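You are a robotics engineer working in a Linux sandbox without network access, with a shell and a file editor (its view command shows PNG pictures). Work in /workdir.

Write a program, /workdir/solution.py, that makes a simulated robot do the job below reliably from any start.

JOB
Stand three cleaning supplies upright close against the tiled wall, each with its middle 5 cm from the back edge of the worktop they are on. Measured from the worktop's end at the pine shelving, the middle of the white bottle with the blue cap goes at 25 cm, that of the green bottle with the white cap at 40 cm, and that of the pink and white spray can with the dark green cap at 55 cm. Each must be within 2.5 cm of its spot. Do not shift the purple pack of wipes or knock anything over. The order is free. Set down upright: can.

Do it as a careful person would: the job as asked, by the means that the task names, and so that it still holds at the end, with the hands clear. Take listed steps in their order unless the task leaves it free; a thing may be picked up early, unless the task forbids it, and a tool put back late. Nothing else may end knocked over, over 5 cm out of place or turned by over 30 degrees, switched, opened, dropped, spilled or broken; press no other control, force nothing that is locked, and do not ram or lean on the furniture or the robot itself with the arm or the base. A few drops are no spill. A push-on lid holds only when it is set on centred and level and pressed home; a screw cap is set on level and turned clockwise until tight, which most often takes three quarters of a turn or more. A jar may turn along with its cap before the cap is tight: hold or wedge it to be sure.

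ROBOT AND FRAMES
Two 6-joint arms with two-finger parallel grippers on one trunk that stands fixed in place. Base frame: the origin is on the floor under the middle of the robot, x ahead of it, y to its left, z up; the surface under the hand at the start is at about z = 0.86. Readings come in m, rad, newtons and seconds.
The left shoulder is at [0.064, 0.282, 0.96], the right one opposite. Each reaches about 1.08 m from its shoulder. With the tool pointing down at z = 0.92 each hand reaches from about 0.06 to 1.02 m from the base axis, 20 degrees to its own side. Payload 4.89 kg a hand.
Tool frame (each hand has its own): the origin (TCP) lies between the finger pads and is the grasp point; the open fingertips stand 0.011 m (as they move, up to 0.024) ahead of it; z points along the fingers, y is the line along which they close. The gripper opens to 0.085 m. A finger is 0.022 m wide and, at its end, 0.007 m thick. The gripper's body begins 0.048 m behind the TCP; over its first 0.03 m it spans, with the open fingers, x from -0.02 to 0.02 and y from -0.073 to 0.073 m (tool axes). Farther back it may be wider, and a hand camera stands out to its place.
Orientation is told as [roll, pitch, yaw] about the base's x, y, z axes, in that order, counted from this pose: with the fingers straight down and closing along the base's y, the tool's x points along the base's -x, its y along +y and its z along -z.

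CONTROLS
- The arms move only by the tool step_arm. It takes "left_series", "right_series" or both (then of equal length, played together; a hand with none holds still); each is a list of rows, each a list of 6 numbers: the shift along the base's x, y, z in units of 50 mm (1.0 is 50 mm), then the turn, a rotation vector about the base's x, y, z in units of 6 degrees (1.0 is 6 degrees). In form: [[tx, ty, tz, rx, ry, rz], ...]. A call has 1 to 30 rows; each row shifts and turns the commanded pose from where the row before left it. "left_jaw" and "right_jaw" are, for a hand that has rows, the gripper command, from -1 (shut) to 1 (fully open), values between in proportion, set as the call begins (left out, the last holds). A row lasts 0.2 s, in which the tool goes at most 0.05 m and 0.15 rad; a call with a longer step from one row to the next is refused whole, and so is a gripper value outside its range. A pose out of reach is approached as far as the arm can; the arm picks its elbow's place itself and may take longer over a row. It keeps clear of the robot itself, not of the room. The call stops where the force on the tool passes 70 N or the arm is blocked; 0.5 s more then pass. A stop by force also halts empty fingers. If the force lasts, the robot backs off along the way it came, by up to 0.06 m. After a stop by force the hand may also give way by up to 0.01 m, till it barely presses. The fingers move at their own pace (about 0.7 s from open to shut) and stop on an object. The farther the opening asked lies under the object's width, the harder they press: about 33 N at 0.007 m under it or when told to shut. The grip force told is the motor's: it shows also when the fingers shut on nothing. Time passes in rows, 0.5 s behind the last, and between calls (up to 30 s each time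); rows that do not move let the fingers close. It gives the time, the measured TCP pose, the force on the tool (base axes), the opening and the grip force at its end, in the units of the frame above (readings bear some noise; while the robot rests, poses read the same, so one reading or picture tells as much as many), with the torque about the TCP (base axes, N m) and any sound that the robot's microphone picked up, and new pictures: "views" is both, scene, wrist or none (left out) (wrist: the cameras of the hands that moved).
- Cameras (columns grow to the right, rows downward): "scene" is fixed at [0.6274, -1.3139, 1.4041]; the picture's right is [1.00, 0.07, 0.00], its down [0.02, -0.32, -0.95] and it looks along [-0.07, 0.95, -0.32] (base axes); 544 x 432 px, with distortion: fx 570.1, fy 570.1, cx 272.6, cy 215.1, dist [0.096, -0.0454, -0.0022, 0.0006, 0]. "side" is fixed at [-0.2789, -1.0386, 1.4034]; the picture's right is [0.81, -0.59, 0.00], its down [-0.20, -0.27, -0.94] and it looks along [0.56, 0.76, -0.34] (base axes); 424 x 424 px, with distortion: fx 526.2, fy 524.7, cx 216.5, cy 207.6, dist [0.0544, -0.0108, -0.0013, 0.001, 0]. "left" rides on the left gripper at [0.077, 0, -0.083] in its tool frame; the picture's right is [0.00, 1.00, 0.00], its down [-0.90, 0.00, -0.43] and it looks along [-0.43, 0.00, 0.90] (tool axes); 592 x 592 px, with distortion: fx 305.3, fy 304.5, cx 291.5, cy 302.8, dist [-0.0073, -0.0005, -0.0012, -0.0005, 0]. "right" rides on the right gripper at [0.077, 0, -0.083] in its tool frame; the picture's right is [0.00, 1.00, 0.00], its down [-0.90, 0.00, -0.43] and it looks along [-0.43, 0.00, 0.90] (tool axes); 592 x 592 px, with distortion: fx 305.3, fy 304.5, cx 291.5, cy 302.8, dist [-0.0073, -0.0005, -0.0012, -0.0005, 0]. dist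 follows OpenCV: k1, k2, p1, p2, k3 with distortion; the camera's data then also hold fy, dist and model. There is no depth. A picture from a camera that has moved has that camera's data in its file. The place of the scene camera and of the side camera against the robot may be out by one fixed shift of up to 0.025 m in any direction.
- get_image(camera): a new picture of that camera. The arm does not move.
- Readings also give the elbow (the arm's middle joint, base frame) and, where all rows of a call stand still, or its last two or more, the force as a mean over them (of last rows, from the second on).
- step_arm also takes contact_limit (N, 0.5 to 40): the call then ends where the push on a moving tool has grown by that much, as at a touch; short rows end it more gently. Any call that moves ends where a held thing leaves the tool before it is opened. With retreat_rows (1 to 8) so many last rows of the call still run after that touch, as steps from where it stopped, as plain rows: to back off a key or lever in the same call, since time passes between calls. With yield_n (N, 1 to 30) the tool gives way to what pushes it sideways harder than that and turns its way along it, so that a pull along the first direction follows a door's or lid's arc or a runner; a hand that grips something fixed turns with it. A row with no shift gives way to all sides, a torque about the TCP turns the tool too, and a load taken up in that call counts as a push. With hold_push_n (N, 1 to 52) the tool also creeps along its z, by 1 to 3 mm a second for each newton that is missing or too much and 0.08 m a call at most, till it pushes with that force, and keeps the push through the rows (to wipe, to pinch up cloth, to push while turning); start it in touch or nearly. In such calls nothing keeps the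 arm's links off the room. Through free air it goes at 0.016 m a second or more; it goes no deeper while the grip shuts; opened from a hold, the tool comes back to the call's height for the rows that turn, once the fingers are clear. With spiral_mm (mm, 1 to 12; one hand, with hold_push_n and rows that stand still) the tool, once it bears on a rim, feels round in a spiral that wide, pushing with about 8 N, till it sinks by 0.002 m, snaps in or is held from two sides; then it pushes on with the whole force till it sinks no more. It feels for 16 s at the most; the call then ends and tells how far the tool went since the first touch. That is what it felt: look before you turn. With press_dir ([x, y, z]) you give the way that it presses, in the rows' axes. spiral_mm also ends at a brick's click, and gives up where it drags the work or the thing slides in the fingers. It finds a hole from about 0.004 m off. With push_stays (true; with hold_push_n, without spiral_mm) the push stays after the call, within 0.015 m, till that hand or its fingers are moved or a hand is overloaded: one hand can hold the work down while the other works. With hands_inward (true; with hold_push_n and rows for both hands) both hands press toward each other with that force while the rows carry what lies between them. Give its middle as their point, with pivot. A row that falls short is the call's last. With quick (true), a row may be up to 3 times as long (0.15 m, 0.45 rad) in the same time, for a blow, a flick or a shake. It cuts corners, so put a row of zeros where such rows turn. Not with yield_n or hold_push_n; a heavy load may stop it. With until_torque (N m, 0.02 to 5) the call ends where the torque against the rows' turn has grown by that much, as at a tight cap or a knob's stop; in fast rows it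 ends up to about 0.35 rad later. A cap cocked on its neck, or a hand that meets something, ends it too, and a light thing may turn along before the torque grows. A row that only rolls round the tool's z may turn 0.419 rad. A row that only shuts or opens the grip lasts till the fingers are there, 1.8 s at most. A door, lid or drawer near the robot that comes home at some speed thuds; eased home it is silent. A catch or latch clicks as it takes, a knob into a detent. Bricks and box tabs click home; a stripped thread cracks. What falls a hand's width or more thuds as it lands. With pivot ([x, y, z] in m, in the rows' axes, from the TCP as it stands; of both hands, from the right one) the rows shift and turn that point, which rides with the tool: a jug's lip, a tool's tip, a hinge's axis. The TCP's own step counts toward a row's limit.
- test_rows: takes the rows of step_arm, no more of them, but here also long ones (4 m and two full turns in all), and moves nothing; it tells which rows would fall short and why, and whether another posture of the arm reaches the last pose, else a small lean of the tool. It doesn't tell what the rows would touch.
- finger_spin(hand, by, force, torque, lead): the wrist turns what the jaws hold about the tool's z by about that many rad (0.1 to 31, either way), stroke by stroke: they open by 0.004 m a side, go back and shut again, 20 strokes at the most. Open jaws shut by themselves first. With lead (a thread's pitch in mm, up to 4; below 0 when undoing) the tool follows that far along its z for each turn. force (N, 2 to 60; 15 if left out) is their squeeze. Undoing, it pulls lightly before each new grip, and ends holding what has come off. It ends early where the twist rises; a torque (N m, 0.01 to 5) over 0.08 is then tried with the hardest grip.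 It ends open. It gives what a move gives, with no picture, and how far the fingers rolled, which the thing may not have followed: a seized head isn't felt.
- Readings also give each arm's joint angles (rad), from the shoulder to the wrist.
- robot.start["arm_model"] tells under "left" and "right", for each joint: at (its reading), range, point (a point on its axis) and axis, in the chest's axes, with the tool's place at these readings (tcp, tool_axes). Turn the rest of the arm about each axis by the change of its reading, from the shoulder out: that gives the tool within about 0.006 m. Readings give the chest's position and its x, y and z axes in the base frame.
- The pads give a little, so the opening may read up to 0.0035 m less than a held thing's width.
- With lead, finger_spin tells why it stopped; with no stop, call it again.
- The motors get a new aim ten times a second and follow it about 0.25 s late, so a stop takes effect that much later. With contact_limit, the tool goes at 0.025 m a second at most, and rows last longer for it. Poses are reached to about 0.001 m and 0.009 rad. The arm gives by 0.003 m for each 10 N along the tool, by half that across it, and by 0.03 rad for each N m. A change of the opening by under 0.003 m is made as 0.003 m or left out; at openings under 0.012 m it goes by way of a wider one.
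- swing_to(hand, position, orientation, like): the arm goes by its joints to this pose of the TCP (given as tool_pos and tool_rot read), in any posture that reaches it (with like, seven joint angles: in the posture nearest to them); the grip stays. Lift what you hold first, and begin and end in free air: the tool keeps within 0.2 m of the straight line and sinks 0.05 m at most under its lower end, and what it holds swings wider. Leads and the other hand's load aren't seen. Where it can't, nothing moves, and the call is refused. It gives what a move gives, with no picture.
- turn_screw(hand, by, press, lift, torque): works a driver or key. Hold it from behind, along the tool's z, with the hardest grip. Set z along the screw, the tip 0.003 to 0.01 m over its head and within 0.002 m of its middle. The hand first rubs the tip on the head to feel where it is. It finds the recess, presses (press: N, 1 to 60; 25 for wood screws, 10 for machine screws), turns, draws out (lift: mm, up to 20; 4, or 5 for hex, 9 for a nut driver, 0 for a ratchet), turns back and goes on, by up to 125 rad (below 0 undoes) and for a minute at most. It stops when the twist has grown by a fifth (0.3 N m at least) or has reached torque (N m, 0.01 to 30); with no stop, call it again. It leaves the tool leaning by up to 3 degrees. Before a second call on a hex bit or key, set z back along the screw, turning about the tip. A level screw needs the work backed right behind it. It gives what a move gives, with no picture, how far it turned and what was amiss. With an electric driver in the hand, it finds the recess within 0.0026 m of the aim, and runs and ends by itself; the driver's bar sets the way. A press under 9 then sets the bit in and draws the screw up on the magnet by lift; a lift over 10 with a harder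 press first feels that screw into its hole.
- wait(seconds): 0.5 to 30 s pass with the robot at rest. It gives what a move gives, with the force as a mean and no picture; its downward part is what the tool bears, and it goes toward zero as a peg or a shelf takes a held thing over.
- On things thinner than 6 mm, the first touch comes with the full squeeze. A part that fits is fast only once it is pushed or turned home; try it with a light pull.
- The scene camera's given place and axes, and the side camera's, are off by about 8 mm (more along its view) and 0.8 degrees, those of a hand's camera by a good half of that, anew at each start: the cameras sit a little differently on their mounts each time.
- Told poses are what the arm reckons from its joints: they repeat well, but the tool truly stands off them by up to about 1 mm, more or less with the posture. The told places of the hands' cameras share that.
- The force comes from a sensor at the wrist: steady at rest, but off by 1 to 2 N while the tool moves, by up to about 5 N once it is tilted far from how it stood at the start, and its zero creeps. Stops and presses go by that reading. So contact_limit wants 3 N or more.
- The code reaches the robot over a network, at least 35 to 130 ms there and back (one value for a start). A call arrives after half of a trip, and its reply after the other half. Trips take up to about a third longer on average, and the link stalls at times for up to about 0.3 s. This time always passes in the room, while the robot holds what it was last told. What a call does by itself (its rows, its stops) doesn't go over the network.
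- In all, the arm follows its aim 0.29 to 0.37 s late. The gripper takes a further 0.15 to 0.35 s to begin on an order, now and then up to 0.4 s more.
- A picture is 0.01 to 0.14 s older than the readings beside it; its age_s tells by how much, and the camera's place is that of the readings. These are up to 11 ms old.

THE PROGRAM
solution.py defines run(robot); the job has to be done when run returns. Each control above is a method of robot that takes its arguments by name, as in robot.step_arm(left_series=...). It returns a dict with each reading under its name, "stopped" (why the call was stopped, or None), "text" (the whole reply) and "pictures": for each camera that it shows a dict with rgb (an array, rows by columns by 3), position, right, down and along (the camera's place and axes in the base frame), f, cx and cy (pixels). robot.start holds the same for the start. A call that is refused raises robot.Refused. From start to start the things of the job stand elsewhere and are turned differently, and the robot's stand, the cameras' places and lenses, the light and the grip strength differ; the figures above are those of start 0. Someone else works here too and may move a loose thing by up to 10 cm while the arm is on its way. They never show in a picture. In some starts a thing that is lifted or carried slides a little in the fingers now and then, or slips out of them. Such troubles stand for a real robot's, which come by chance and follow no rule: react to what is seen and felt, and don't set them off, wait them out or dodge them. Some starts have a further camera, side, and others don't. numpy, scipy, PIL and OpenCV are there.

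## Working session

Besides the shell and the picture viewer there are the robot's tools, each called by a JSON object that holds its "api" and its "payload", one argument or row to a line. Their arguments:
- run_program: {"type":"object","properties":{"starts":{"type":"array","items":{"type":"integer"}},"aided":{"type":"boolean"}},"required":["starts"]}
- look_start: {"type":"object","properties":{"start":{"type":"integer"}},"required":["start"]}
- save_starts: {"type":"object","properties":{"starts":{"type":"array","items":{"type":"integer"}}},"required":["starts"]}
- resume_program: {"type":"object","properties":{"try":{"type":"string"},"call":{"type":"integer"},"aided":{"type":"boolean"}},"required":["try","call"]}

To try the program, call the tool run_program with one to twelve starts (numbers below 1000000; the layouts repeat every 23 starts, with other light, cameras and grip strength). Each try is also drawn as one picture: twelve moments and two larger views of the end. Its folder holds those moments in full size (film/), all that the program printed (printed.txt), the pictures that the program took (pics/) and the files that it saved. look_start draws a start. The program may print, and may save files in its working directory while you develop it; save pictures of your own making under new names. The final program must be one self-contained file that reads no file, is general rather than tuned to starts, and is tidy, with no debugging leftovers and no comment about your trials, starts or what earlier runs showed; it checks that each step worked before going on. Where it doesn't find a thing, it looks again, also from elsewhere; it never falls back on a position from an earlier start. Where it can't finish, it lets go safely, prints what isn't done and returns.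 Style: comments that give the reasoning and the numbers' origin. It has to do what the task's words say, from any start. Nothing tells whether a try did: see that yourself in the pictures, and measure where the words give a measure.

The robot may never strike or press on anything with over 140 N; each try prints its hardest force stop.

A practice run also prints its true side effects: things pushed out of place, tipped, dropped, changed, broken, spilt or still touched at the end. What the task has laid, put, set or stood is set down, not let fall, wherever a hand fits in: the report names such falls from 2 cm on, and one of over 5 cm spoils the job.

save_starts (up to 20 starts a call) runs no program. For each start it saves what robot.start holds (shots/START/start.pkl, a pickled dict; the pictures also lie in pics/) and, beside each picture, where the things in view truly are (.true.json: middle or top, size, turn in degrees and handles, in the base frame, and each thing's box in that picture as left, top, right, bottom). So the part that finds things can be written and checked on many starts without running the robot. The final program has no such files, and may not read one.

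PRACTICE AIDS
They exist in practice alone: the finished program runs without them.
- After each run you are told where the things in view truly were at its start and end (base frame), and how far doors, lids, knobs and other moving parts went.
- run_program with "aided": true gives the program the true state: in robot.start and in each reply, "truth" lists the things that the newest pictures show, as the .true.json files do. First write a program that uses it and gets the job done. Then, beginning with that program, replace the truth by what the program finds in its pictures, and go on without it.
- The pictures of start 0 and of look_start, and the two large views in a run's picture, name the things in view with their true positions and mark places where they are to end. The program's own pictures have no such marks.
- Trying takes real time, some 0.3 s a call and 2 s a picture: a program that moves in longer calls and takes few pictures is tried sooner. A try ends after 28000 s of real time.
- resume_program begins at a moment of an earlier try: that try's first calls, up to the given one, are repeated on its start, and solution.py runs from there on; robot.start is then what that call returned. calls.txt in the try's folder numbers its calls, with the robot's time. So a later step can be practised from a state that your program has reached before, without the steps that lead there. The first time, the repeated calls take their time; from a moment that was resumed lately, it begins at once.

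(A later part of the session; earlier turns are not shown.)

```bash
cd /workdir; cat src/c_plan.py
```

```text
# ---------------------------------------------------------------------------------------------
# The arms' geometry and the choice of grasps and paths
# ---------------------------------------------------------------------------------------------

class Arm:
    """Closed-form inverse kinematics in the elbow-up posture, and the arm's bulk as spheres.
    The right arm is the left one's mirror image."""

    SHOULDER, UPPER_ARM, FOREARM = 5, 10, 22  # how many of the spheres reach to the end of each

    def __init__(self, start, hand):
        model = start["arm_model"][hand]
        self.hand = hand
        self.mirror = np.array([1.0, 1.0 if hand == "left" else -1.0, 1.0])
        joints = [0, 1, 3, 4, 5, 6]  # the third reading belongs to no joint
        base, shoulder, elbow, wrist, knee, flange = np.array(model["point"])[joints]
        _, sideways, _, _, link, _ = np.array(model["axis"])[joints]
        hub = knee + ((flange - knee) @ link) * link  # where the last two axes cross
        across = lambda v: np.linalg.norm(v - (v @ sideways) * sideways)
        self.base = (base + start["chest position"]) * self.mirror
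        self.upper, self.fore = across(elbow - shoulder), across(wrist - elbow)
        self.link = across(hub - wrist)
        self.offset = abs((hub - base) @ sideways)
        self.upper_offset = abs((shoulder - base) @ sideways)
        self.tool = np.linalg.norm(model["tcp"] - hub)
        self.limits = np.array(model["range"])[joints]

    def solve(self, poses):
        """For each pose: the joint angles, the room to the arm's limits as a length, and the
        spheres of the links from the shoulder out."""
        axes = tool_axes(poses)
        tool_x, tool_z = axes[..., 0] * self.mirror, axes[..., 2] * self.mirror
        tcp = poses[:, :3] * self.mirror
        dot = lambda a, b: (a * b).sum(-1)
        hub = tcp - self.tool * tool_z
        out = hub - self.base
        radius = np.hypot(out[:, 0], out[:, 1])
        pan = np.arctan2(out[:, 1], out[:, 0]) + np.arcsin(np.minimum(self.offset / radius, 1))
        ahead = np.column_stack([np.cos(pan), np.sin(pan), 0 * pan])
        side = np.cross(UP, ahead)
        link = np.cross(tool_z, side)
        link /= np.linalg.norm(link, axis=1, keepdims=True) + 1e-9
        wrist = hub + self.offset * side - self.link * link
        far, high = dot(wrist - self.base, ahead), wrist[:, 2] - self.base[2]
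        span = np.hypot(far, high)
        bend = np.arccos(np.clip((span ** 2 - self.upper ** 2 - self.fore ** 2)
                                 / (2 * self.upper * self.fore), -1, 1))
        lean = np.arctan2(far, high) - np.arctan2(self.fore * np.sin(bend),
                                                  self.upper + self.fore * np.cos(bend))
        pitch = lean + bend - np.arctan2(-link[:, 2], dot(link, ahead))
        swing = np.arccos(np.clip(-dot(tool_z, side), -1, 1))
        roll = np.arctan2(dot(np.cross(link, tool_x), tool_z), -dot(link, tool_x))
        angles = np.column_stack([-pan, lean, bend, pitch, swing, roll])

        # Keep off the stretched elbow, the base's axis, the wrist's singular pose and the joints'
        # ends; 1 rad counts as 0.1 m.
        to_ends = np.minimum(angles - self.limits[:, 0], self.limits[:, 1] - angles).min(axis=1)
        room = np.min([self.upper + self.fore - span - 0.005, radius - self.offset - 0.03,
                       0.1 * (np.sin(swing) - 0.3), 0.1 * (to_ends - 0.15)], axis=0)

        base = np.broadcast_to(self.base, hub.shape)
        elbow = base + self.upper * (np.sin(lean)[:, None] * ahead + np.cos(lean)[:, None] * UP)
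        inward = self.upper_offset * side
        # (from, to, radius as seen in the scene pictures, number of spheres)
        capsules = [(base - 0.7 * inward, base - 1.16 * inward, 0.06, 2),
                    (base - inward, elbow - inward, 0.06, 8), (elbow - 0.6 * inward, elbow, 0.06, 2),
                    (elbow, wrist, 0.042, 10), (wrist + 0.015 * side, hub - self.link * link, 0.047, 5),
                    (hub - self.link * link, hub + 0.015 * link, 0.047, 4),
                    (hub - 0.015 * tool_z, tcp - 0.14 * tool_z, 0.045, 4)]
        centres = np.concatenate([np.linspace(a, b, n, axis=1) for a, b, _, n in capsules], axis=1)
        radii = np.repeat([c[2] for c in capsules], [c[3] for c in capsules])
        return angles, room, with_radii(centres * self.mirror, radii)


def with_radii(centres, radii):
    return np.concatenate([centres, np.broadcast_to(radii, centres.shape[:-1])[..., None]], -1)


def hand_spheres(opening):
    """The gripper and its camera in the tool's frame, from the sizes in the robot's description."""
    spheres = [(0, 0, -0.095, 0.04), (0.077, 0, -0.095, 0.032), (0.045, 0, -0.115, 0.03)]
    for side in (-1, 1):
        spheres += [(x, side * (opening / 2 + 0.003), z, 0.005)
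                    for x in (-0.006, 0.006) for z in (0.014, -0.005)]
        spheres += [(0, side * (opening / 2 + 0.009), -0.026, 0.013),
                    (0, side * (opening / 2 + 0.012), -0.045, 0.016),
                    (0, side * (opening / 4 + 0.031), -0.07, 0.021)]
    return np.array(spheres)


def carried(spheres, poses):
    """Spheres given in the tool's frame, at each of the poses."""
    centres = poses[:, None, :3] + np.einsum("nij,kj->nki", tool_axes(poses), spheres[:, :3])
    return with_radii(centres, spheres[:, 3])


def sphere_gap(a, b):
    a, b = a.reshape(-1, 4), b.reshape(-1, 4)
    return (cdist(a[:, :3], b[:, :3]) - a[:, 3:] - b[:, 3]).min() if len(b) else np.inf


def box_gap(spheres, low, high):
    beyond = np.maximum(np.array(low) - spheres[..., :3], spheres[..., :3] - np.array(high))
    distance = np.linalg.norm(np.maximum(beyond, 0), axis=-1) + np.minimum(beyond.max(axis=-1), 0)
    return (distance - spheres[..., 3]).min()


def sample_path(path, step=0.02):
    """Poses along straight legs between waypoints; a turn counts by its sweep at the wrist."""
    poses = [np.array(path[:1], float)]
    for a, b in zip(path, path[1:]):
        count = int(max(np.linalg.norm(b[:3] - a[:3]), 0.25 * np.linalg.norm(b[3:] - a[3:])) / step)
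        poses.append(np.linspace(a, b, count + 2)[1:])
    return np.vstack(poses)


@dataclass(frozen=True, eq=False)
class Transfer:
    """A planned move of one supply: the hand, its way in to the grasp, and how the supply ends."""
    hand: str
    grasp: Grasp
    opening: float
    entry: list
    goal: Placement
    merit: float
    dragged: bool


def best_of(transfers):
    return max(filter(None, transfers), key=lambda transfer: transfer.merit, default=None)


# Heights over the worktop. Sponges, mugs and brushes, up to LOW_THINGS tall, may be anywhere. Glass
# jugs and jars hardly show in a picture, so the back of the worktop to both sides of the row of
# spots counts as filled up to TALL_THINGS.
LOW_THINGS = 0.10
TALL_THINGS = 0.23
CARRYING_HEIGHTS = (0.135, 0.265)  # of the load's foot: over the low things, over the other supplies
HOVER = 0.025  # of a supply's foot, where the feeling for the worktop begins
NEAR = 0.16  # a supply is shuffled this far at most
AMPLE_GAP = 0.025  # more clearance than this is worth nothing more
LEAST_GAP = 0.003
FAR = 5.0


class Planner:
    """Chooses grasps and paths by their clearance from the room, the supplies and the robot."""

    # The robot's camera mast, measured in the scene pictures.
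    MAST = np.array([(-0.085, 0, z, 0.03) for z in np.arange(0.8, 1.45, 0.04)] + [(-0.06, 0, 1.52, 0.12)])
    SOLIDS = [((-FAR, -FAR, -FAR), (0, FAR, FAR)),  # wall
              ((-FAR, -FAR, -FAR), (SHELVING_DEPTH, 0, FAR)),  # shelving
              ((-FAR, -FAR, 0.08), (0.86, -0.09, 0.22)),  # the open door that juts out of it
              ((-FAR, -FAR, -FAR), (0.35, WHITE.spot - 0.115, TALL_THINGS - 0.04)),
              ((-FAR, CAN.spot + 0.15, -FAR), (0.35, FAR, TALL_THINGS))]
    # Where the tallest of the low things stand. Even a landing hand keeps its camera out of it.
    WASHING_UP = ((0.35, 0, -FAR), (0.50, FAR, LOW_THINGS))
    # The pack of wipes may lie anywhere along the front edge, and jut out over it. An arm that
    # turns outward swings its shoulder forward at that height.
    WIPES = ((0, 0, -FAR), (WORKTOP_DEPTH + 0.02, FAR, 0.055))

    def __init__(self, arms, room, hand_poses, placements, missed_picks=()):
        self.arms, self.room, self.hand_poses, self.placements = arms, room, hand_poses, placements
        self.missed_picks = missed_picks

    def gap(self, hand, path, opening=FULL_OPENING, grasp=None, ignore=None, landing=False):
        """The least clearance along a path. `ignore` is the supply that the hand goes for; when
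        `landing`, the hand and its load may come down among the low things."""
        arm, poses = self.arms[hand], sample_path(path)
        angles, room, links = arm.solve(poses)
        if room.min() < 0 or np.abs(np.diff(angles, axis=0)).max(initial=0) > 0.4:
            return min(room.min(), -0.001)
        gripper = carried(hand_spheres(opening), poses)
        load = carried(grasp.in_tool().spheres(), poses) if grasp else gripper[:, :0]
        everything = np.concatenate([links, gripper, load], axis=1)
        local = lambda spheres: with_radii(self.room.local(spheres[..., :3]), spheres[..., 3])

        other = HANDS[hand == "left"]
        other_pose = self.hand_poses[other][None]
        robot = np.vstack([self.MAST, self.arms[other].solve(other_pose)[2][0],
                           carried(hand_spheres(FULL_OPENING), other_pose)[0]])
        supplies = np.vstack([np.zeros((0, 4))] + [
            p.spheres() for s, p in self.placements.items() if s is not ignore])
        stand = np.array([(*(arm.base * arm.mirror - UP * drop), 0.075) for drop in (0, 0.06, 0.12)])
        inner, outer = links[:, None, :Arm.UPPER_ARM], everything[:, Arm.FOREARM:, None]
        to_own_arm = (np.linalg.norm(outer[..., :3] - inner[..., :3], axis=-1) - outer[..., 3] - inner[..., 3]).min()
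        robot_parts = everything[:, :everything.shape[1] - load.shape[1]]
        stooping = poses[:, 2].min() < WORKTOP_Z + 0.05  # for a supply that lies
        among_low = (links[:, :-2] if landing else everything)[:, Arm.SHOULDER:]
        # The robot holds its parts some 0.03 m apart by itself, so they get that much more.
        gaps = [room.min(), sphere_gap(everything, robot) - 0.03, to_own_arm - 0.02,
                sphere_gap(outer, stand) - 0.02, sphere_gap(everything, supplies),
                box_gap(local(among_low), (-FAR, 0, -FAR), (WORKTOP_DEPTH, FAR, LOW_THINGS)),
                box_gap(local(robot_parts), (-FAR, 0, -FAR), (WORKTOP_DEPTH, FAR, 0)) + 0.015 * landing,
                box_gap(local(gripper[:, :3]), *self.WASHING_UP) + (0.04 if stooping else 0.01),
                box_gap(local(links[:, :Arm.SHOULDER]), *self.WIPES), box_gap(local(robot_parts), *self.SOLIDS[0])]
        gaps += [box_gap(local(robot_parts if landing else everything), *box) for box in self.SOLIDS[1:]]
        return min(AMPLE_GAP, *gaps)

    def best_path(self, hand, paths, **kwargs):
        """Of the paths, the one with the best balance of clearance and shortness, and its merit."""
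        best = None, -np.inf
        for path in sorted(paths, key=path_length):
            cost = 0.01 * path_length(path)
            if AMPLE_GAP - cost <= best[1]:
                break
            gap = self.gap(hand, path, **kwargs)
            if gap >= LEAST_GAP and gap - cost > best[1]:
                best = path, gap - cost
        return best

    def escape(self, hand, start):
        """Small steps, each to the clearest neighbouring pose, that lead out of a tight place."""
        steps = np.vstack([np.eye(5), -np.eye(5)]) * (0.02, 0.02, 0.02, 5 * DEG, 5 * DEG)
        path = [start]
        while self.gap(hand, path[-1:]) < LEAST_GAP and len(path) < 20:
            path.append(max(path[-1] + steps, key=lambda pose: self.gap(hand, [pose])))
        return path

    def route(self, hand, start, goal):
        """A path for the empty hand: straight, or over everything, or by way of the arm's front."""
        *escape, start = self.escape(hand, start)
        paths = [[start, goal]]
        for height in (0.33, 0.42):
            up, over = (np.r_[p[:2], max(p[2], WORKTOP_Z + height), p[3:]] for p in (start, goal))
            front = np.array([0.38, 0.2 * self.arms[hand].mirror[1], WORKTOP_Z + height, 10 * DEG, 0])
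            for via in ([up], [over], [up, over], [front], [up, front], [front, over], [up, front, over]):
                paths.append([start, *via, goal])
        path, _ = self.best_path(hand, paths)
        return path and escape + path

    def leanings(self, hand, pose):
        """The pose as it is, and leaning more away from the shoulder, which gains reach higher up."""
        out = pose[:3] - self.arms[hand].base * self.arms[hand].mirror
        least = 20 * DEG * np.cos(pose[4] - np.arctan2(out[1], out[0]))
        return [pose] + [np.r_[pose[:3], least, pose[4]]] * int((least - pose[3]) * least > 0)

    def entries(self, hand, pick, upright):
        """Ways for the open hand to a pose around a supply, each from where its camera sees it."""
        if not upright:
            over = np.r_[pick[:2], WORKTOP_Z + LOW_THINGS + 0.07, pick[3:]]
            return [[pose, shifted(pick, 0.05 * UP), pick] for pose in self.leanings(hand, over)]
        over = np.r_[pick[:2], WORKTOP_Z + TALL_THINGS + 0.045, pick[3:]]
        back = shifted(pick, -0.09 * heading(pick[4]) + 0.045 * UP)  # the fingertips are clear of it
        behind = np.r_[back[:2] - 0.06 * heading(pick[4])[:2], WORKTOP_Z + 0.30, back[3:]]
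        return [[pose, (over + pick) / 2, pick] for pose in self.leanings(hand, over)] + [[behind, back, pick]]

    def way_out(self, hand, pose, supply, opening=FULL_OPENING):
        """The clearest way up from a pose at a supply, as (gap, path): an entry in reverse, always rising."""
        paths = [[np.r_[p[:2], max(p[2], pose[2] + 0.02 * count), p[3:]] for count, p in enumerate(entry[::-1])]
                 for entry in self.entries(hand, pose, upright=pose[2] > WORKTOP_Z + 0.07)]
        gaps = [self.gap(hand, path, opening, ignore=supply, landing=True) for path in paths]
        return max(gaps), paths[np.argmax(gaps)]

    @cache
    def picks(self, hand, placement, choices):
        """The workable ones of the ways that `choices` gives to take a supply, as (merit, grasp, opening,
        entry), best first. Those like one that has failed lose merit, and drop out at the third miss."""
        found = []
        for cost, grasp, yaw, opening in choices(placement):
            for turn in (wrap(yaw), wrap(yaw) - np.copysign(2 * np.pi, wrap(yaw))):
                pick = grasp.pose(placement, turn)
                misses = sum(np.linalg.norm(pick[:2] - missed[:2]) < 0.02 and abs(turn - missed[4]) < 45 * DEG
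                             for missed in self.missed_picks)
                if abs(turn) < 1.5 * np.pi and misses < 3:
                    entry, merit = self.best_path(hand, self.entries(hand, pick, placement.upright),
                                                  opening=opening, ignore=grasp.supply, landing=True)
                    if entry:
                        found.append((merit - cost - 0.005 * abs(turn) - 0.012 * misses, grasp, opening, entry))
        return sorted(found, key=lambda pick: -pick[0])

    def places(self, hand, grasp, goal):
        """The workable poses to set a supply down as `goal`, as (merit, pose), best first.
        A standing supply may be turned any way."""
        found = []
        for yaw in self.room.yaw + np.arange(-60, 61, 10) * DEG if goal.upright else [goal.yaw]:
            place = grasp.pose(goal, yaw)
            gap = self.gap(hand, self.lead_in(place) + [place], ignore=grasp.supply, landing=True)
            if gap >= LEAST_GAP:
                gap = min(gap, self.way_out(hand, place, grasp.supply)[0])
            if gap >= LEAST_GAP:
                slack = min(self.arms[hand].solve(place[None])[1][0], 0.06)
                found.append((gap + 0.2 * slack - 0.003 * abs(yaw - self.room.yaw), place))
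        return sorted(found, key=lambda entry: -entry[0])

    def set_back(self, pose):
        """The pose kept 0.13 m from the wall. Higher up, the arms reach no nearer."""
        return shifted(pose, -max(0.13 - self.room.local(pose[:3])[0], 0) * heading(self.room.yaw))

    def lead_in(self, place):
        """From the carrying height down to just over a set-down pose."""
        return [shifted(self.set_back(place), CARRYING_HEIGHTS[0] * UP), shifted(place, HOVER * UP)]

    def lift(self, hand, grasp, start, ends, height):
        """The way up from `start` to over one of `ends`, till all of the load is `height` high, or None."""
        paths = []
        for end in ends:
            rise = max(WORKTOP_Z + height - grasp.held_at(end).lowest, 0)
            paths.append([start, shifted(start, min(HOVER, rise) * UP), shifted(end, rise * UP)])
        return self.best_path(hand, paths, opening=grasp.width, grasp=grasp, ignore=grasp.supply, landing=True)[0]

    def lifts(self, hand, grasp, start, goal):
        """The workable ways up, as (cost, height, path), best first. A supply that lies is best turned
        upright at once: so it can slide three times as far before it is lost."""
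        up = self.set_back(start)
        kinds = [(0, self.leanings(hand, up))]
        if goal.upright and not grasp.held_at(start).upright:
            kinds = [(0, [np.r_[up[:3], grasp.tilt, up[4]]]), (0.006, self.leanings(hand, up))]
        return [(cost + 0.05 * height, height, path) for cost, ends in kinds for height in CARRYING_HEIGHTS
                if (path := self.lift(hand, grasp, start, ends, height))]

    def shuffle(self, hand, grasp, start, goal):
        """As `carry`, to a goal close by, with the load kept just clear of the worktop. Unless the goal
        is the supply's spot, it ends turned as the goal is."""
        yaws = [start[4]]
        if self.room.off_spot(goal) > 0.02:
            turns = np.arange(-4, 5, 2 if goal.upright else 4) + (goal.upright and grasp.across_wide)
            yaws = [yaw for yaw in goal.yaw + turns * np.pi / 2 if abs(yaw - start[4]) < 135 * DEG]
        found = []
        for place in (grasp.pose(goal, yaw) for yaw in yaws):
            if place[3] > 70 * DEG:  # the wrist would be among the low things
                continue
            low = [shifted(pose, max(WORKTOP_Z + HOVER - grasp.held_at(pose).lowest, 0) * UP)
                   for pose in np.linspace(start, place, 4 if abs(place[3] - start[3]) > 20 * DEG else 2)]
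            gap = self.gap(hand, [*low, place], grasp.width, grasp, grasp.supply, landing=True)
            if gap >= LEAST_GAP and (gap := min(gap, self.way_out(hand, place, grasp.supply)[0])) >= LEAST_GAP:
                found.append((gap + AMPLE_GAP, [start, *low, place]))
        return max(found, key=lambda way: way[0], default=None)

    def drag(self, hand, grasp, start, goal):
        """As `carry`, sliding a lying supply straight over the worktop."""
        # At first it may lean on another supply, so the first quarter of the way isn't checked.
        shift = (goal.middle - grasp.held_at(start).middle) * (1, 1, 0)
        path = [shifted(start, share * shift) for share in (0.25, 1)]
        opening = narrow_opening(grasp)
        gap = min(self.gap(hand, path, opening, grasp, grasp.supply, landing=True),
                  self.way_out(hand, path[-1], grasp.supply, opening)[0])
        return (gap, path) if gap >= LEAST_GAP else None

    def carry(self, hand, grasp, start, goal):
        """The best way for the loaded hand, as (merit, path), or None. The path ends with a pose
        that hovers over the goal and one that sets the load down."""
        if np.linalg.norm((grasp.held_at(start).middle - goal.middle)[:2]) < NEAR:
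            if way := self.shuffle(hand, grasp, start, goal):
                return way
        options = dict(opening=grasp.width, grasp=grasp, ignore=grasp.supply)
        found, lifts = [], self.lifts(hand, grasp, start, goal)
        for (merit, place), (cost, height, lift) in itertools.product(self.places(hand, grasp, goal)[:4], lifts):
            end, hover = self.lead_in(place)
            depth, along, _ = self.room.local(lift[-1][:3])
            lane = self.room.local(end[:3])[1]
            detours = [[], [(0.3, lane)], [(depth, lane)], [(0.3, along), (0.3, lane)],
                       [(depth, along + 0.12), (0.3, lane)], [(0.3, lane + 0.12)], [(0.3, lane - 0.12)]]
            paths = [[lift[-1], *(np.r_[self.room.point(*corner)[:2], place[2] + height, end[3:]]
                                  for corner in detour), end] for detour in detours]
            path, path_merit = self.best_path(hand, paths, **options)
            if path:
                found.append((merit + path_merit - cost, lift + path[1:] + [hover, place]))
                if path_merit > AMPLE_GAP / 2:
                    break
        return max(found, key=lambda way: way[0], default=None)

    def carry_firmly(self, hand, grasp, start, goal):
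        return self.carry(hand, grasp, start, goal) if grasp.firm else None

    def transfer(self, placement, goal, means):
        """The best way to bring a supply to `goal` by one of the means above, or None."""
        found, dragged = [], means is Planner.drag
        for hand in HANDS:
            picks = self.picks(hand, placement, drag_choices if dragged else grasp_choices)
            workable = 0
            for merit, grasp, opening, entry in picks[:24]:
                way = means(self, hand, grasp, entry[-1], goal)
                if way and self.route(hand, self.hand_poses[hand], entry[0]):
                    end = grasp.held_at(way[1][-1])
                    found.append(Transfer(hand, grasp, opening, entry, end, merit + way[0], dragged))
                    workable += 1
                if workable == 3:
                    break
        return best_of(found)


def narrow_opening(grasp):
    """For tight places: it leaves each finger 11 mm, enough for the error of the finding."""
    return min(grasp.width + 0.022, FULL_OPENING)


def drag_choices(placement):
    """As grasp_choices, for a lying supply that isn't lifted: so any part of it will do, from either end."""
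    for height, tilt, way in itertools.product((0.025, 0.06, 0.095, 0.13, 0.20), range(60, 121, 10), (1, -1)):
        grasp = Grasp(placement.supply, height, way * 0.011, way * tilt * DEG, across_wide=not placement.on_edge)
        yield 1e-4 * abs(tilt - 90), grasp, placement.yaw + (way < 0) * np.pi, narrow_opening(grasp)


def grasp_choices(placement):
    """Ways to grip a supply, as (cost, grasp, the tool's yaw, opening). A cost is the clearance
    that is worth giving up to avoid that way."""
    supply = placement.supply
    if not placement.upright:
        # Their weight acts about 0.1 m from the foot. Held farther from there, they swing.
        for height, tilt in itertools.product((0.10, 0.112), np.array([52, 58, 65, 78, 90, 102, 115]) * DEG):
            # Gripped as deep as leaves 6 mm between its upper side and the gripper's body.
            depth = 0.048 * np.sin(tilt) - 0.02 * abs(np.cos(tilt)) - 0.006
            back = max(supply.half_widths(height)[0 if placement.on_edge else 1] - depth, 0.004)
            grasp = Grasp(supply, height, back, tilt, across_wide=not placement.on_edge)
            yield 0.012 * abs(tilt - 65 * DEG) + 0.3 * (height - 0.10), grasp, placement.yaw, FULL_OPENING
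        return
    for height, tilt in supply.grips:
        # Held 10 mm short of its axis, it stays clear of the gripper's body at these tilts.
        grasp = Grasp(supply, height, 0.010 * min(tilt / 37, 1), tilt * DEG)
        # Higher up a bottle tapers, and has less way to slide before it is lost.
        cost = 1e-4 * abs(tilt - 55) + 0.7 * (height - supply.grips[0][0])
        if supply.is_round:
            turns = [(yaw * DEG, 0) for yaw in range(-120, 121, 20)]
        else:  # fingers that are somewhat askew turn a bottle square as they shut
            turns = [(placement.yaw + flip + skew * DEG, 7e-4 * abs(skew))
                     for flip in (0, np.pi) for skew in (0, -10, 10, -20, 20)]
            for side in (-1, 1):  # its wide side leaves the open fingers only a few millimetres
                wide = replace(grasp, back=0.004, across_wide=True)
                yield cost + 0.018, wide, placement.yaw + side * np.pi / 2, FULL_OPENING
        for yaw, skew_cost in turns:
            yield cost + skew_cost, grasp, yaw, FULL_OPENING
            yield cost + skew_cost + 0.005, grasp, yaw, narrow_opening(grasp)


def path_length(path):
    legs = np.diff(path, axis=0)
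    return np.linalg.norm(legs[:, :3], axis=1).sum() + 0.1 * np.linalg.norm(legs[:, 3:], axis=1).sum()
```

```bash
cd /workdir; cat src/b_see.py
```

```text
# ---------------------------------------------------------------------------------------------
# Seeing
# ---------------------------------------------------------------------------------------------

# The worktop's colour under neutral light. It fills much of every picture, so scaling a picture
# to it takes out the camera's brightness and colour cast.
WOOD_RGB = np.array([0.53, 0.455, 0.353], np.float32)
# (hue, its half range in degrees, least saturation), from the histograms of such pictures
HUES = {"green": (117, 20, 0.22), "teal": (183, 14, 0.25), "blue": (223, 10, 0.30),
        "pink": (346, 22, 0.16), "wood": (35, 14, 0.17)}
WHITE_WEIGHT = 0.65  # less than a colour's, so that a coloured part stands out against the tiles
TCP_IN_CAMERA = np.array([0, 0.034, 0.108])  # from the camera's told place on the gripper
FINGERS_ROW, PALM_ROW = 0.56, 0.86  # they show only below these shares of a picture's height
# The corners of an open finger's black pad in the tool's frame: 22 mm wide, with a rounded end.
PAD = np.array([(side * x, FULL_OPENING / 2 + y, z) for side in (-1, 1) for y in (0, 0.0017)
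                for x, z in ((0.011, -0.026), (0.011, 0.006), (0.0095, 0.0095), (0.006, 0.011))])


def ramp(value, zero, one):
    return np.clip((value - zero) / (one - zero), 0, 1)


def colour_maps(picture, opening):
    """How much each pixel is of each colour and of each supply's colours; NaN where the black
    gripper hides the room. "dark" alone covers the gripper too."""
    rgb = cv2.GaussianBlur(np.asarray(picture["rgb"], np.float32), (0, 0), 0.7) + 1
    red, green, blue = np.moveaxis(rgb, -1, 0)
    wooden = (red > 50) & (abs(green / red - 0.87) < 0.11) & (abs(blue / red - 0.63) < 0.18)
    rgb *= WOOD_RGB / np.median(rgb[wooden], axis=0) if wooden.mean() > 0.01 else 1 / 255
    hue, saturation, value = np.moveaxis(cv2.cvtColor(rgb, cv2.COLOR_RGB2HSV), -1, 0)
    maps = {"white": ramp(saturation, 0.24, 0.12) * ramp(value, 0.22, 0.32), "light": np.log(value)}
    for name, (middle, half, least) in HUES.items():
        maps[name] = (ramp(abs((hue - middle + 180) % 360 - 180), half + 10, half)
                      * ramp(saturation, least - 0.06, least + 0.06) * ramp(value, 0.08, 0.13))
    for supply in SUPPLIES:
        maps[supply] = np.minimum(sum(map(maps.get, supply.colours)) + WHITE_WEIGHT * maps["white"], 1)
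    black = ((value < 0.25) & (saturation < np.maximum(0.3, 0.04 / value))).astype(np.uint8)
    black[:int(FINGERS_ROW * len(black))] = 0
    # What is black between the fingers, which are up to 0.13 m away, belongs to the room.
    between = abs(np.arange(black.shape[1]) - picture["cx"]) < (opening / 2 - 0.005) / 0.13 * picture["f"]
    black[:int(PALM_ROW * len(black)), between] = 0
    hidden = cv2.dilate(cv2.morphologyEx(black, cv2.MORPH_OPEN, np.ones((9, 9))), np.ones((15, 15)))
    for image in maps.values():
        image[hidden > 0] = np.nan
    return maps | {"dark": ramp(value, 0.45, 0.15)}


@dataclass(frozen=True, eq=False)
class View:
    """A hand camera's picture, with the camera's place, its axes as columns, and its lens."""
    maps: dict
    position: np.ndarray
    axes: np.ndarray
    focal: np.ndarray
    centre: np.ndarray
    distortion: np.ndarray

    @classmethod
    def of(cls, picture, opening):
        return cls(colour_maps(picture, opening), np.array(picture["position"]),
                   np.column_stack([picture[key] for key in ("right", "down", "along")]),
                   np.array([picture["f"], picture.get("fy", picture["f"])]),
                   np.array([picture["cx"], picture["cy"]]), np.array(picture.get("dist", np.zeros(5))))

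    def remounted(self, shift, turn):
        """The same picture from a camera that sits off its told place, in its own axes. The turn is
        about the TCP, so that it hardly moves the fingers in the picture."""
        axes = self.axes @ Rotation.from_rotvec(turn).as_matrix()
        position = self.position + self.axes @ shift + (self.axes - axes) @ TCP_IN_CAMERA
        return replace(self, position=position, axes=axes)

    def project(self, points):
        local = (points - self.position) @ self.axes
        flat = np.clip(local[..., :2] / np.maximum(local[..., 2:], 1e-3), -3, 3)
        k1, k2, p1, p2, _ = self.distortion
        square = np.minimum((flat ** 2).sum(-1, keepdims=True), 2.5)  # the lens model ends with the picture
        bent = flat * (1 + k1 * square + k2 * square ** 2 + 2 * flat @ [[p2], [p1]]) + square * [p2, p1]
        return (bent * self.focal + self.centre).astype(np.float32)

    def cast(self, pixel, z):
        """Where a pixel's ray meets the level z, but for the slight distortion."""
        ray = self.axes @ np.r_[(pixel - self.centre) / self.focal, 1]
        return self.position + ray * (z - self.position[2]) / min(ray[2], -1e-3)

    def sample(self, name, pixels):
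        """A map's values at a grid of pixels, NaN outside the picture."""
        return cv2.remap(self.maps[name], pixels.astype(np.float32), None, cv2.INTER_LINEAR,
                         borderValue=np.nan)

    def outline(self, corners, count=48):
        """Pixels evenly round the picture of a convex solid, and the outward normals there."""
        hull = cv2.convexHull(self.project(corners))[:, 0]
        edges = np.roll(hull, -1, axis=0) - hull
        lengths = np.hypot(*edges.T) + 1e-6
        ends = np.cumsum(lengths)
        stations = (np.arange(count) + 0.5) / count * ends[-1]
        edge = np.searchsorted(ends, stations)
        ways = edges[edge] / lengths[edge, None]
        return hull[edge] + ways * (stations - ends[edge] + lengths[edge])[:, None], ways[:, ::-1] * [1, -1]

    def contrast(self, name, corners, reach):
        """By how much a map is higher inside a solid's outline than outside, looking `reach` to
        both sides. Hidden parts count as no contrast."""
        points, normals = self.outline(corners)
        width = max(reach * self.focal[0] / np.linalg.norm(corners.mean(axis=0) - self.position), 2)
        offsets = np.array([-1, -0.6, -0.25, 0.25, 0.6, 1]) * width
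        values = self.sample(name, points[:, None] + offsets[:, None] * normals[:, None])
        return np.nansum(values @ np.repeat([1 / 3, -1 / 3], 3)) / len(points)

    def filling(self, name, corners):
        """The shares of a solid's picture that are of a map's colour and that are in sight."""
        points, _ = self.outline(corners)
        middle = points.mean(axis=0)
        values = self.sample(name, middle + np.array([[0.3], [0.6], [0.8]]) * (points - middle)[:, None])
        return np.mean(values > WHITE_WEIGHT / 2), np.isfinite(values).mean()


def fit(score, start, units, reaches):
    """The numbers near `start` that make score(numbers, reach) greatest, from coarse to fine.
    `units` are steps in the numbers that each move an outline by about 0.01 m."""
    numbers, units = np.array(start, float), np.array(units)
    for reach in reaches:
        simplex = numbers / units + np.vstack([0 * units, np.eye(len(units))]) * reach / 0.01
        options = {"initial_simplex": simplex, "xatol": 10 * reach, "fatol": 1, "maxfev": 60 * len(units)}
        numbers = units * minimize(lambda x: -score(x * units, reach), simplex[0],
                                   method="Nelder-Mead", options=options).x
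    return numbers


def grain(view, reach):
    """The wood's pattern, at the scale `reach`, on a 3 mm grid of the worktop within the arms' reach."""
    grid = np.stack(np.meshgrid(np.arange(0.25, 1, 0.003), np.arange(-0.6, 0.5, 0.003), [WORKTOP_Z]), -1)
    pixels = view.project(grid[:, :, 0])
    wood = cv2.erode((view.sample("wood", pixels) > 0.5).astype(np.float32), np.ones((3, 3)))
    light = np.nan_to_num(view.sample("light", pixels)) * wood
    fine, coarse = (cv2.GaussianBlur(light, (0, 0), cells) / (cv2.GaussianBlur(wood, (0, 0), cells) + 1e-6)
                    for cells in np.array([0.5, 2]) * reach / 0.003)
    return np.clip((fine - coarse) * wood, -0.05, 0.05)  # the edges of shadows count no more than grain


def find_mount(views, tools):
    """How a camera sits off its told place, as (shift, turn). The shift puts the open fingers' pads
    where the pictures show them; the turn makes the worktop's grain agree between the pictures.
    `tools` are the TCP and the tool's axes at each picture."""
    def pads(shift, reach):
        return sum(view.remounted(shift, turn).contrast("dark", tcp + PAD * (1, side, 1) @ axes.T, reach)
                   for view, (tcp, axes) in zip(views, tools) for side in (-1, 1))

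    def grains(turn, reach):
        pairs = itertools.combinations([grain(view.remounted(shift, turn), reach) for view in views], 2)
        matches = [(a * b).sum() / np.sqrt((a * a)[b != 0].sum() * (b * b)[a != 0].sum() + 1) for a, b in pairs]
        return np.mean(matches) - 0.01 * np.square(turn / DEG).sum()  # in doubt, it sits as told

    turn = np.zeros(3)
    play = np.linspace(-0.007, 0.007, 5)  # the mounts are told to be off by 5 mm, more along the view
    shift = max(itertools.product(play, play, 2 * play), key=lambda shift: pads(shift, 0.004))
    shift = fit(pads, shift, [0.01, 0.01, 0.025], (0.003, 0.0015, 0.0008))
    if len(views) > 1:
        turn = fit(grains, turn, [DEG, DEG, 2 * DEG], (0.005, 0.003))
        shift = fit(pads, shift, [0.01, 0.01, 0.025], (0.0008,))
    return shift, turn


def parts(placement):
    """For the body and the cap: the name of its map, its corners, and its share of the outline."""
    supply = placement.supply
    return [(supply, placement.surface(supply.body), 0.65),
            (supply.cap_colour, placement.surface(supply.cap), 0.35)]


def agreement(views, placement, reach):
    return sum(share * view.contrast(name, corners, reach)
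               for name, corners, share in parts(placement) for view in views)


def likeness(views, placement):
    """From 0 to 1: how well the pictures bear out that the supply is there, where it is in sight."""
    coloured, in_sight, shares = np.transpose([
        (*np.sum([view.filling(name, corners) for view in views], axis=0), share)
        for name, corners, share in parts(placement)])
    if in_sight[0] < 0.2:
        return 0.0
    fillings = (coloured + 0.1) / (in_sight + 0.1)  # a cap that is out of sight doesn't count
    return agreement(views, placement, 0.007) / (in_sight @ shares) * np.sqrt(fillings.prod())


def refit(views, placement, freedoms=3, reaches=(0.012, 0.005, 0.002)):
    """The placement, moved to where the pictures show it by the first `freedoms` of: x, y and yaw,
    and, for a supply that has fallen across something, its height and its slope."""
    def build(x, y, turn=0, rise=0, slope=0):
        turned = placement.turned(turn * UP + slope * heading(placement.yaw - np.pi / 2), placement.middle)
        return replace(turned, foot=turned.foot + (x, y, rise))

    units = [0.01, 0.01, (30 if placement.upright else 8) * DEG, 0.01, 8 * DEG]
    units = units[:2 if placement.upright and placement.supply.is_round else freedoms]
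    return build(*fit(lambda numbers, reach: agreement(views, build(*numbers), reach),
                      np.zeros(len(units)), units, reaches))


class GripWatch:
    """Follows a supply between the pads, where it can slide and swing. Its foot is mostly out of
    the holding hand's picture, so its labels are matched to how they looked when it was gripped."""

    UNITS = np.array([0.02, 0.015, 8 * DEG, 5 * DEG, 15 * DEG])  # height, back, tilt, sideways lean, spin

    def __init__(self, view, pose, grasp):
        supply = grasp.supply
        heights = np.arange(0.004, supply.height, 0.003)
        rings = np.column_stack([heights, *supply.half_widths(heights)])
        held = grasp.held_at(pose)
        points = held.surface(rings, FINE_CIRCLE).reshape(len(rings), -1, 3)
        outward, to_camera = points - held.at(heights[:, None])[:, None], view.position - points
        facing = (outward * to_camera).sum(axis=-1) > 0
        self.marks = ((points[facing] - held.foot) @ held.axes)[None]
        self.grasp, self.colours = grasp, ("white", *supply.colours)
        self.looks = self.read(view, held)

    def read(self, view, held):
        pixels = view.project(held.foot + self.marks @ held.axes.T)
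        return np.array([view.sample(name, pixels) for name in self.colours])

    def has_slid(self, view, pose):
        """Whether the supply sits differently than at the last look; `grasp` is brought up to date."""
        build = lambda height, back, tilt: replace(self.grasp, height=height, back=back, tilt=tilt)
        before = np.array([self.grasp.height, self.grasp.back, self.grasp.tilt, 0, 0])
        # In doubt it hasn't moved. One that hangs upright may slide, but its weight keeps it so.
        doubts = 0.009 / self.UNITS * ((1, 2, 3, 0.5, 0.5) if self.grasp.held_at(pose).upright else 1)

        def score(numbers, reach):
            held = build(*numbers[:3]).held_at(pose)
            across = np.cross(tool_axes(pose)[:, 1], held.axes[:, 2])
            held = held.turned(numbers[3] * across + numbers[4] * held.axes[:, 2], pose[:3])
            misses = np.square(self.read(view, held) - self.looks).ravel()
            mismatch = np.nanmean(np.r_[misses, [0.7] * (len(misses) // 20)])  # few marks in sight prove nothing
            return 0.3 * agreement([view], held, reach) - mismatch - np.linalg.norm((numbers - before) * doubts)

        starts = [before + (slide, 0, swing * DEG, lean * DEG, 0) for slide in np.arange(0, 0.07, 0.008)
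                  for swing in range(-24, 25, 8) for lean in (-4, 0, 4)]
        starts = [before] + sorted(starts, key=lambda numbers: -score(numbers, 0.006))[:2]
        fitted = [fit(score, start, self.UNITS, (0.005, 0.002)) for start in starts]
        after = max(fitted, key=lambda numbers: score(numbers, 0.003))[:3]
        slid = (abs(after - before[:3]) > (0.007, 0.007, 4 * DEG)).any()  # more than the fit's scatter
        if slid:
            self.grasp = build(*after)
        return slid


def guesses(view, supply, room):
    """For each patch of the supply's telltale colour, the placement that explains it best: standing,
    lying flat and lying on edge. From one place these can look alike."""
    colour, height = supply.telltale
    _, _, stats, centres = cv2.connectedComponentsWithStats((view.maps[colour] > 0.5).astype(np.uint8))
    for patch in np.argsort(-stats[1:, cv2.CC_STAT_AREA])[:8] + 1:
        if stats[patch, cv2.CC_STAT_AREA] < 40:
            break
        standing, flat, on_edge = [], [], []
        for rise, turn in itertools.product((-0.03, 0, 0.03), np.arange(0, 180, 45) * DEG):
            x, y, _ = view.cast(centres[patch], WORKTOP_Z + height + rise)
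            standing.append(Placement.standing(supply, x, y, room.yaw + turn))
        for level, yaw in itertools.product((WORKTOP_Z, PLATE_Z), np.arange(0, 360, 15) * DEG):
            x, y, _ = view.cast(centres[patch], level + 0.03) + (supply.height / 2 - height) * heading(yaw)
            flat.append(Placement.lying(supply, x, y, yaw, level))
            on_edge.append(Placement.lying(supply, x, y, yaw, level, on_edge=True))
        for kind in (standing, flat) if supply.is_round else (standing, flat, on_edge):
            yield from sorted(filter(room.bears, kind), key=lambda p: -agreement([view], p, 0.015))[:1]


def find(views, supply, room):
    """The supply's most likely placement and its likeness."""
    rough = [refit([view], guess, reaches=[0.012]) for view in views for guess in guesses(view, supply, room)]
    rough.sort(key=lambda placement: -likeness(views, placement))
    fitted = [refit(views, placement) for placement in rough[:6]]
    for lying in [placement for placement in fitted if not placement.upright]:
        propped = refit(views, lying, freedoms=5)
        if propped.middle[2] > lying.middle[2] + 0.007:  # less is within the fit's scatter
            fitted.append(propped)
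    merit = lambda placement: max(agreement(views, placement, 0.004), 0) * likeness(views, placement)
    best = max(filter(room.bears, fitted), key=merit, default=None)
    return best, likeness(views, best) if best else 0.0


def beside(views, name, line, way, reach):
    """For each view and each point of a line, a map's mean toward `way` and its mean away from it."""
    points = line[:, None] + np.array([[1], [0.6], [0.25], [-0.25], [-0.6], [-1]]) * reach * way
    values = np.array([view.sample(name, view.project(points)) for view in views])
    return values[..., :3].mean(axis=-1), values[..., 3:].mean(axis=-1)


def back_edge(views, room, reach):
    """The length of the room's back edge that shows wood in front of white tiles, over all views."""
    line, way = room.point(0, np.arange(0, 1, 0.02)), -heading(room.yaw)
    wood, white = (np.subtract(*beside(views, name, line, way, reach)) for name in ("wood", "white"))
    return 0.02 * np.nansum(np.minimum(wood, -white))


def end_edge(views, room, reach):
    """The length of the room's end that shows wood beside something darker: a gap, a lower shelf
    or the floor. The step is capped, so that what counts is its length."""
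    line, way = room.point(np.arange(0.25, WORKTOP_DEPTH, 0.01), 0), heading(room.yaw - np.pi / 2)
    step = np.clip(np.subtract(*beside(views, "light", line, way, reach)) / 0.2, -1, 1)
    return 0.01 * np.nansum(step * beside(views, "wood", line, way, 0.03)[0])


def find_room(views):
    """The room whose edges the pictures show, or None. It is sought all over the arms' reach."""
    rooms = [Room(x, 0.5, yaw) for x in np.arange(0.6, 1.3, 0.01) for yaw in np.arange(-15, 16, 2.5) * DEG]
    rough = max(rooms, key=lambda room: back_edge(views, room, 0.02))
    x, yaw = fit(lambda n, reach: back_edge(views, Room(n[0], rough.y, n[1]), reach),
                 [rough.x, rough.yaw], [0.01, DEG], (0.012, 0.006))
    rooms = [Room(*Room(x, rough.y, yaw).point(0, along)[:2], yaw) for along in np.arange(-0.5, 0.5, 0.003)]
    rough = max(rooms, key=lambda room: end_edge(views, room, 0.008))
    both = lambda n, reach: back_edge(views, Room(*n), reach) + end_edge(views, Room(*n), reach)
    room = Room(*fit(both, [rough.x, rough.y, rough.yaw], [0.01, 0.01, DEG], (0.006, 0.004)))
    return room if min(back_edge(views, room, 0.008), end_edge(views, room, 0.008)) > 0.2 else None


def is_bare(views, placement, leaving):
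    """Whether the worktop under a placement, and 0.04 m around it, shows as wood from somewhere.
    What the supply itself covers where it is `leaving` from is free as well."""
    spheres = placement.spheres()
    rings = (spheres[:, None, :3] + (spheres[:, None, 3:] + margin) * CIRCLE for margin in (-0.01, 0.015, 0.04))
    points = np.vstack(list(rings)) * (1, 1, 0) + WORKTOP_Z * UP
    wood = np.nan_to_num([view.sample("wood", view.project(points)) for view in views]).max(axis=0) > 0.5
    covered = cdist(points[..., :2].reshape(-1, 2), leaving.spheres()[:, :2]).min(axis=1) < 0.045
    return (wood.ravel() | covered).all()
```

```bash
cd /workdir; cat src/d_body.py; cat src/z_dev.py; cat build.sh; cat lg.sh; cat ed.py; ls runs | tail -30; cat tall.py
```

```text
# ---------------------------------------------------------------------------------------------
# Moving the hands
# ---------------------------------------------------------------------------------------------

ROW_TIME = 0.2
ROW_UNITS = np.array([0.05] * 3 + [6 * DEG] * 3)
MOST_ROWS = 30
STILL = [[0.0] * 6]
TOOL_DOWN = np.diag([-1.0, 1.0, -1.0])  # the pose that the robot's angles are counted from


class Body:
    """The robot's controls in terms of tool poses, with the newest readings."""

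    def __init__(self, robot):
        self.robot = robot
        self.reading = robot.start
        # The yaw is carried along because a reading can't tell +180 from -180 degrees.
        self.yaws = dict.fromkeys(HANDS, 0.0)

    def axes(self, hand):
        return Rotation.from_euler("xyz", self.reading[f"{hand}_tool_rot"]).as_matrix() @ TOOL_DOWN

    def pose(self, hand):
        axes = self.axes(hand)
        yaw = self.yaws[hand] + wrap(np.arctan2(-axes[0, 1], axes[1, 1]) - self.yaws[hand])
        return np.r_[self.reading[f"{hand}_tool_pos"], np.arctan2(-axes[2, 0], -axes[2, 2]), yaw]

    def poses(self):
        return {hand: self.pose(hand) for hand in HANDS}

    def opening(self, hand):
        return self.reading[f"{hand}_gripper_width"]

    def step(self, **arguments):
        """One call of step_arm; returns why it was stopped or refused, or None."""
        try:
            self.reading = self.robot.step_arm(**arguments)
        except self.robot.Refused as refusal:
            return str(refusal)
        return self.reading["stopped"]

    def rows(self, hand, poses):
        """Rows that lead from the hand's measured pose through the given ones."""
        points = np.vstack([self.pose(hand)[:3], poses[:, :3]])
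        turns = Rotation.from_matrix(np.concatenate([self.axes(hand)[None], tool_axes(poses)]))
        steps = np.hstack([np.diff(points, axis=0), (turns[1:] * turns[:-1].inv()).as_rotvec()])
        return (steps / ROW_UNITS).tolist()

    def follow(self, paths, speed=0.2, **options):
        """Moves each hand along its waypoints; returns why a call was stopped, or None."""
        legs = {hand: timed([self.pose(hand), *path], speed) for hand, path in paths.items()}
        count = max(map(len, legs.values()))
        for poses in legs.values():
            poses += poses[-1:] * (count - len(poses))
        for chunk in np.array_split(np.arange(count), -(-count // (MOST_ROWS - 1))):
            parts = {hand: np.array(poses)[chunk] for hand, poses in legs.items()}
            rows = {f"{hand}_series": self.rows(hand, part) + STILL for hand, part in parts.items()}
            stopped = self.step(**rows, **options)
            for hand, part in parts.items():
                nearest = np.linalg.norm(part[:, :3] - self.pose(hand)[:3], axis=1).argmin()
                self.yaws[hand] = part[nearest if stopped else -1, 4]
                if not stopped and np.linalg.norm(self.pose(hand)[:3] - part[-1, :3]) > 0.01:
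                    stopped = f"the {hand} hand fell short"
            if stopped:
                return stopped
        return None

    def move(self, hand, path, speed=0.2, **options):
        stopped = self.follow({hand: path}, speed, **options)
        if stopped:
            raise Trouble(f"the {hand} arm was stopped: {stopped}")

    def lower(self, hand, distance):
        """Sinks by at most `distance`; returns whether it ended on a touch. Rows of 1.5 mm keep
        what the arm's lag adds to the 4 N of the touch to a few newtons."""
        depths = np.arange(0.0015, distance, 0.0015)
        poses = np.array([shifted(self.pose(hand), -depth * UP) for depth in depths])
        return any(self.step(**{f"{hand}_series": self.rows(hand, part)}, contact_limit=4)
                   for part in np.array_split(poses, -(-len(poses) // MOST_ROWS)))

    def set_jaws(self, hand, opening):
        """Opens or shuts the fingers; 1.2 s cover their delay and their travel."""
        command = float(np.clip(2 * opening / FULL_OPENING - 1, -1, 1))
        self.step(**{f"{hand}_series": STILL * 6, f"{hand}_jaw": command})

    def picture(self, camera):
        return self.robot.get_image(camera=camera)["pictures"][camera]

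    def view(self, hand):
        return View.of(self.picture(hand), self.opening(hand))


def timed(path, speed):
    """One pose a row along the waypoints, each leg eased in and out so that a load isn't jerked."""
    poses = []
    for a, b in zip(path, path[1:]):
        length = max(np.linalg.norm(b[:3] - a[:3]), 0.36 * np.linalg.norm(b[3:] - a[3:]))
        if length > 5e-4 or (b is path[-1] and not poses):
            count = int(np.ceil(length / (speed * ROW_TIME))) + 2
            shares = np.minimum(1.0, np.minimum(np.arange(1, count + 1), np.arange(count, 0, -1)) / 3)
            shares = np.cumsum(shares) / shares.sum()
            poses += [a + share * (b - a) for share in shares]
    return poses


# ---- development logging (not part of the final program) ----
import sys, pickle, time
_LOG = []
def _note(*a): _LOG.append(' '.join(map(str, a)))
_perform, _look, _survey, _follow, _step, _run, _slid, _refit = Job.perform, Job.look, Job.survey, Body.follow, Body.step, run, GripWatch.has_slid, refit
_J = {}
def perform(self, t):
    g = t.grasp
    print('%s %s h%d t%d w%d yaw %d op%d ->%s %s' % (g.supply.name[:5], t.hand[0], g.height*1e3, g.tilt/DEG, g.across_wide, t.entry[-1][4]/DEG, t.opening*1e3, self.room.local(t.goal.foot)[:2].round(2), '' if t.goal.upright else 'DRAG' if t.dragged else 'lying'))
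    p = self.placements[g.supply]
    if not p.upright: print('  lies', self.room.local(p.middle).round(3), int(p.yaw/DEG), 'E'*int(p.on_edge), int(np.arcsin(p.axes[2,2])/DEG))
    _note('PERFORM', g, t.hand)
    _perform(self, t)
def survey(self):
    _survey(self)
    _note('SURVEY', len(self.views), [(s.name[:5], p.at(.1).round(3).tolist(), int(p.yaw/DEG), p.upright, 'E'*int(p.on_edge), int(np.arcsin(min(p.axes[2,2],1))/DEG), round(float(likeness(self.views, p)), 2)) for s, p in self.placements.items()])
    if len(self.views) > 6: print('survey views', len(self.views), [s.name[:5] for s in self.placements])
def step(self, **k):
    r = _step(self, **k); h = 'left' if 'left_series' in k else 'right'
    _note('  step', h[0], 't=%.1f' % self.reading['clock'], self.pose(h).round(3).tolist(), 'w', self.opening(h), 'F', self.reading[h+'_ft_force'], {a: b for a, b in k.items() if 'series' not in a}, r or '')
    if r and k.get('contact_limit') != 4: print('  stop t=%.0f' % self.reading['clock'], r[:70])
    return r
def has_slid(self, view, pose):
    r = _slid(self, view, pose); g = self.grasp
    _note('  watch', r, round(g.height, 3), round(g.back, 3), round(g.tilt/DEG))
    if r: print('  slid h%d b%d t%d' % (g.height*1e3, g.back*1e3, g.tilt/DEG))
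    return r
_picture = Body.picture
_PICS = []
def picture(self, camera):
    p = _picture(self, camera); _note('  picture', len(_PICS), camera)
    _PICS.append(dict(hand=camera, pic=p, pose=self.pose(camera), opening=self.opening(camera), clock=self.reading['clock']))
    return p
_bear = Job.take_bearings
def take_bearings(self):
    _J['job'] = self; _bear(self); _note('ROOM', self.room, self.mounts); print('room %.3f %.3f %.1f' % (self.room.x, self.room.y, self.room.yaw/DEG))
def refit(views, placement, *a, **k):
    r = _refit(views, placement, *a, **k)
    if sys._getframe(1).f_code.co_name == 'reach_for': _note('  refit', r.at(.1).round(4).tolist(), int(r.yaw/DEG), len(views), round(float(likeness(views, r)), 2))
    return r
Job.perform, Job.survey, Body.step, GripWatch.has_slid, Body.picture, Job.take_bearings = perform, survey, step, has_slid, picture, take_bearings
def run(robot):
    t0 = time.time()
    try: _run(robot)
    finally:
        j = _J['job']; print('clock %.0f real %.0f pics %d' % (j.body.reading['clock'], time.time()-t0, len(_PICS)))
        open('log.txt', 'w').write('\n'.join(_LOG)+'\n')
        pickle.dump(dict(pics=_PICS, room=j.room and (j.room.x, j.room.y, j.room.yaw), mounts=j.mounts), open('pics.pkl', 'wb'))
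cd /workdir; cat src/a_head.py src/b_see.py src/c_plan.py src/d_body.py src/e_job.py ${1:+src/z_dev.py} > solution.py; python3 -c "import solution"; rm -rf __pycache__; wc -l solution.py
# lg.sh run fromtime totime
awk -v a=$2 -v b=$3 '{ if (match($0,/t=[0-9.]+/) && $1=="step") t=substr($0,RSTART+2,RLENGTH-2)+0; if (t>=a && t<=b) print }' runs/$1/log.txt | sed -e 's/^PERFORM.*height=/PERFORM h=/' -e 's/np.True_/T/g; s/np.False_/F/g; s/: the force on the tool changed.*/ CONTACT/; s/: the held thing left.*/ LEFT/; s/^  step //; s/ {} $//; s/contact_limit/cl/' | awk '/^  picture/{printf " pic%s", $2; next} /^  (watch|refit)/{printf " |%s", $0; next} {printf "\n%s", $0}' | cut -c1-210
echo
def sub(f,a,b):
    s=open(f).read(); assert s.count(a)==1,(f,a,s.count(a)); open(f,'w').write(s.replace(a,b))
def between(f,a,b,new):
    s=open(f).read(); i=s.index(a); j=s.index(b,i); open(f,'w').write(s[:i]+new+s[j:])
A,B,C,D,J,Z=['src/%s.py'%f for f in 'a_head b_see c_plan d_body e_job z_dev'.split()]
013_start109
013_start111
013_start113
013_start114
013_start92
013_start94
013_start97
013_start98
014_start115
014_start116
014_start119
014_start122
014_start123
014_start125
015_start126
015_start127
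015_start130
015_start131
016_start141
016_start147
016_start150
016_start151
016_start152
016_start155
016_start159
016_start170
017_start130
017_start151
017_start152
017_start155
"""offline: the whole sequence of transfers for layouts"""
import sys; LAY=sys.argv[1:]; sys.argv=['x','k']
exec(open('tlie.py').read())
for s in map(int,LAY):
    T=truth(s); w=T['kitchen unit worktop']['top']; r=R(); r.start=start(s)
    j=Job(r); j.room=Room(w[0]+.4,w[1]+.65,0); j.placements={u:true_placement(globals(),u,T) for u in SUPPLIES}
    j.body.poses=lambda:dict(PARKED); j.wipes=np.array(T['pack of floor wipes']['centre']); stub(j); out=[]; t0=time.time()
    for n in range(9):
        t=j.next_transfer()
        if not t: break
        g=t.grasp; p=j.placements[g.supply]; j.placements[g.supply]=t.goal; d=np.linalg.norm((p.middle-t.goal.middle)[:2])
        out.append('%s%s(h%d t%d%s y%d m%.3f)%s'%(g.supply.name[0],t.hand[0].upper(),g.height*1e3,g.tilt/DEG,'' if g.firm else ' W',t.entry[-1][4]/DEG,t.merit,'' if j.room.off_spot(t.goal)<.02 else '>%s d%.2f y%d'%('DRAG' if t.dragged else 'up' if t.goal.upright else 'lie',d,t.goal.yaw/DEG)))
    print(s,'ok' if all(j.room.off_spot(p)<.02 for p in j.placements.values()) else 'FAIL',*out,'%.0fs'%(time.time()-t0),flush=True)
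```

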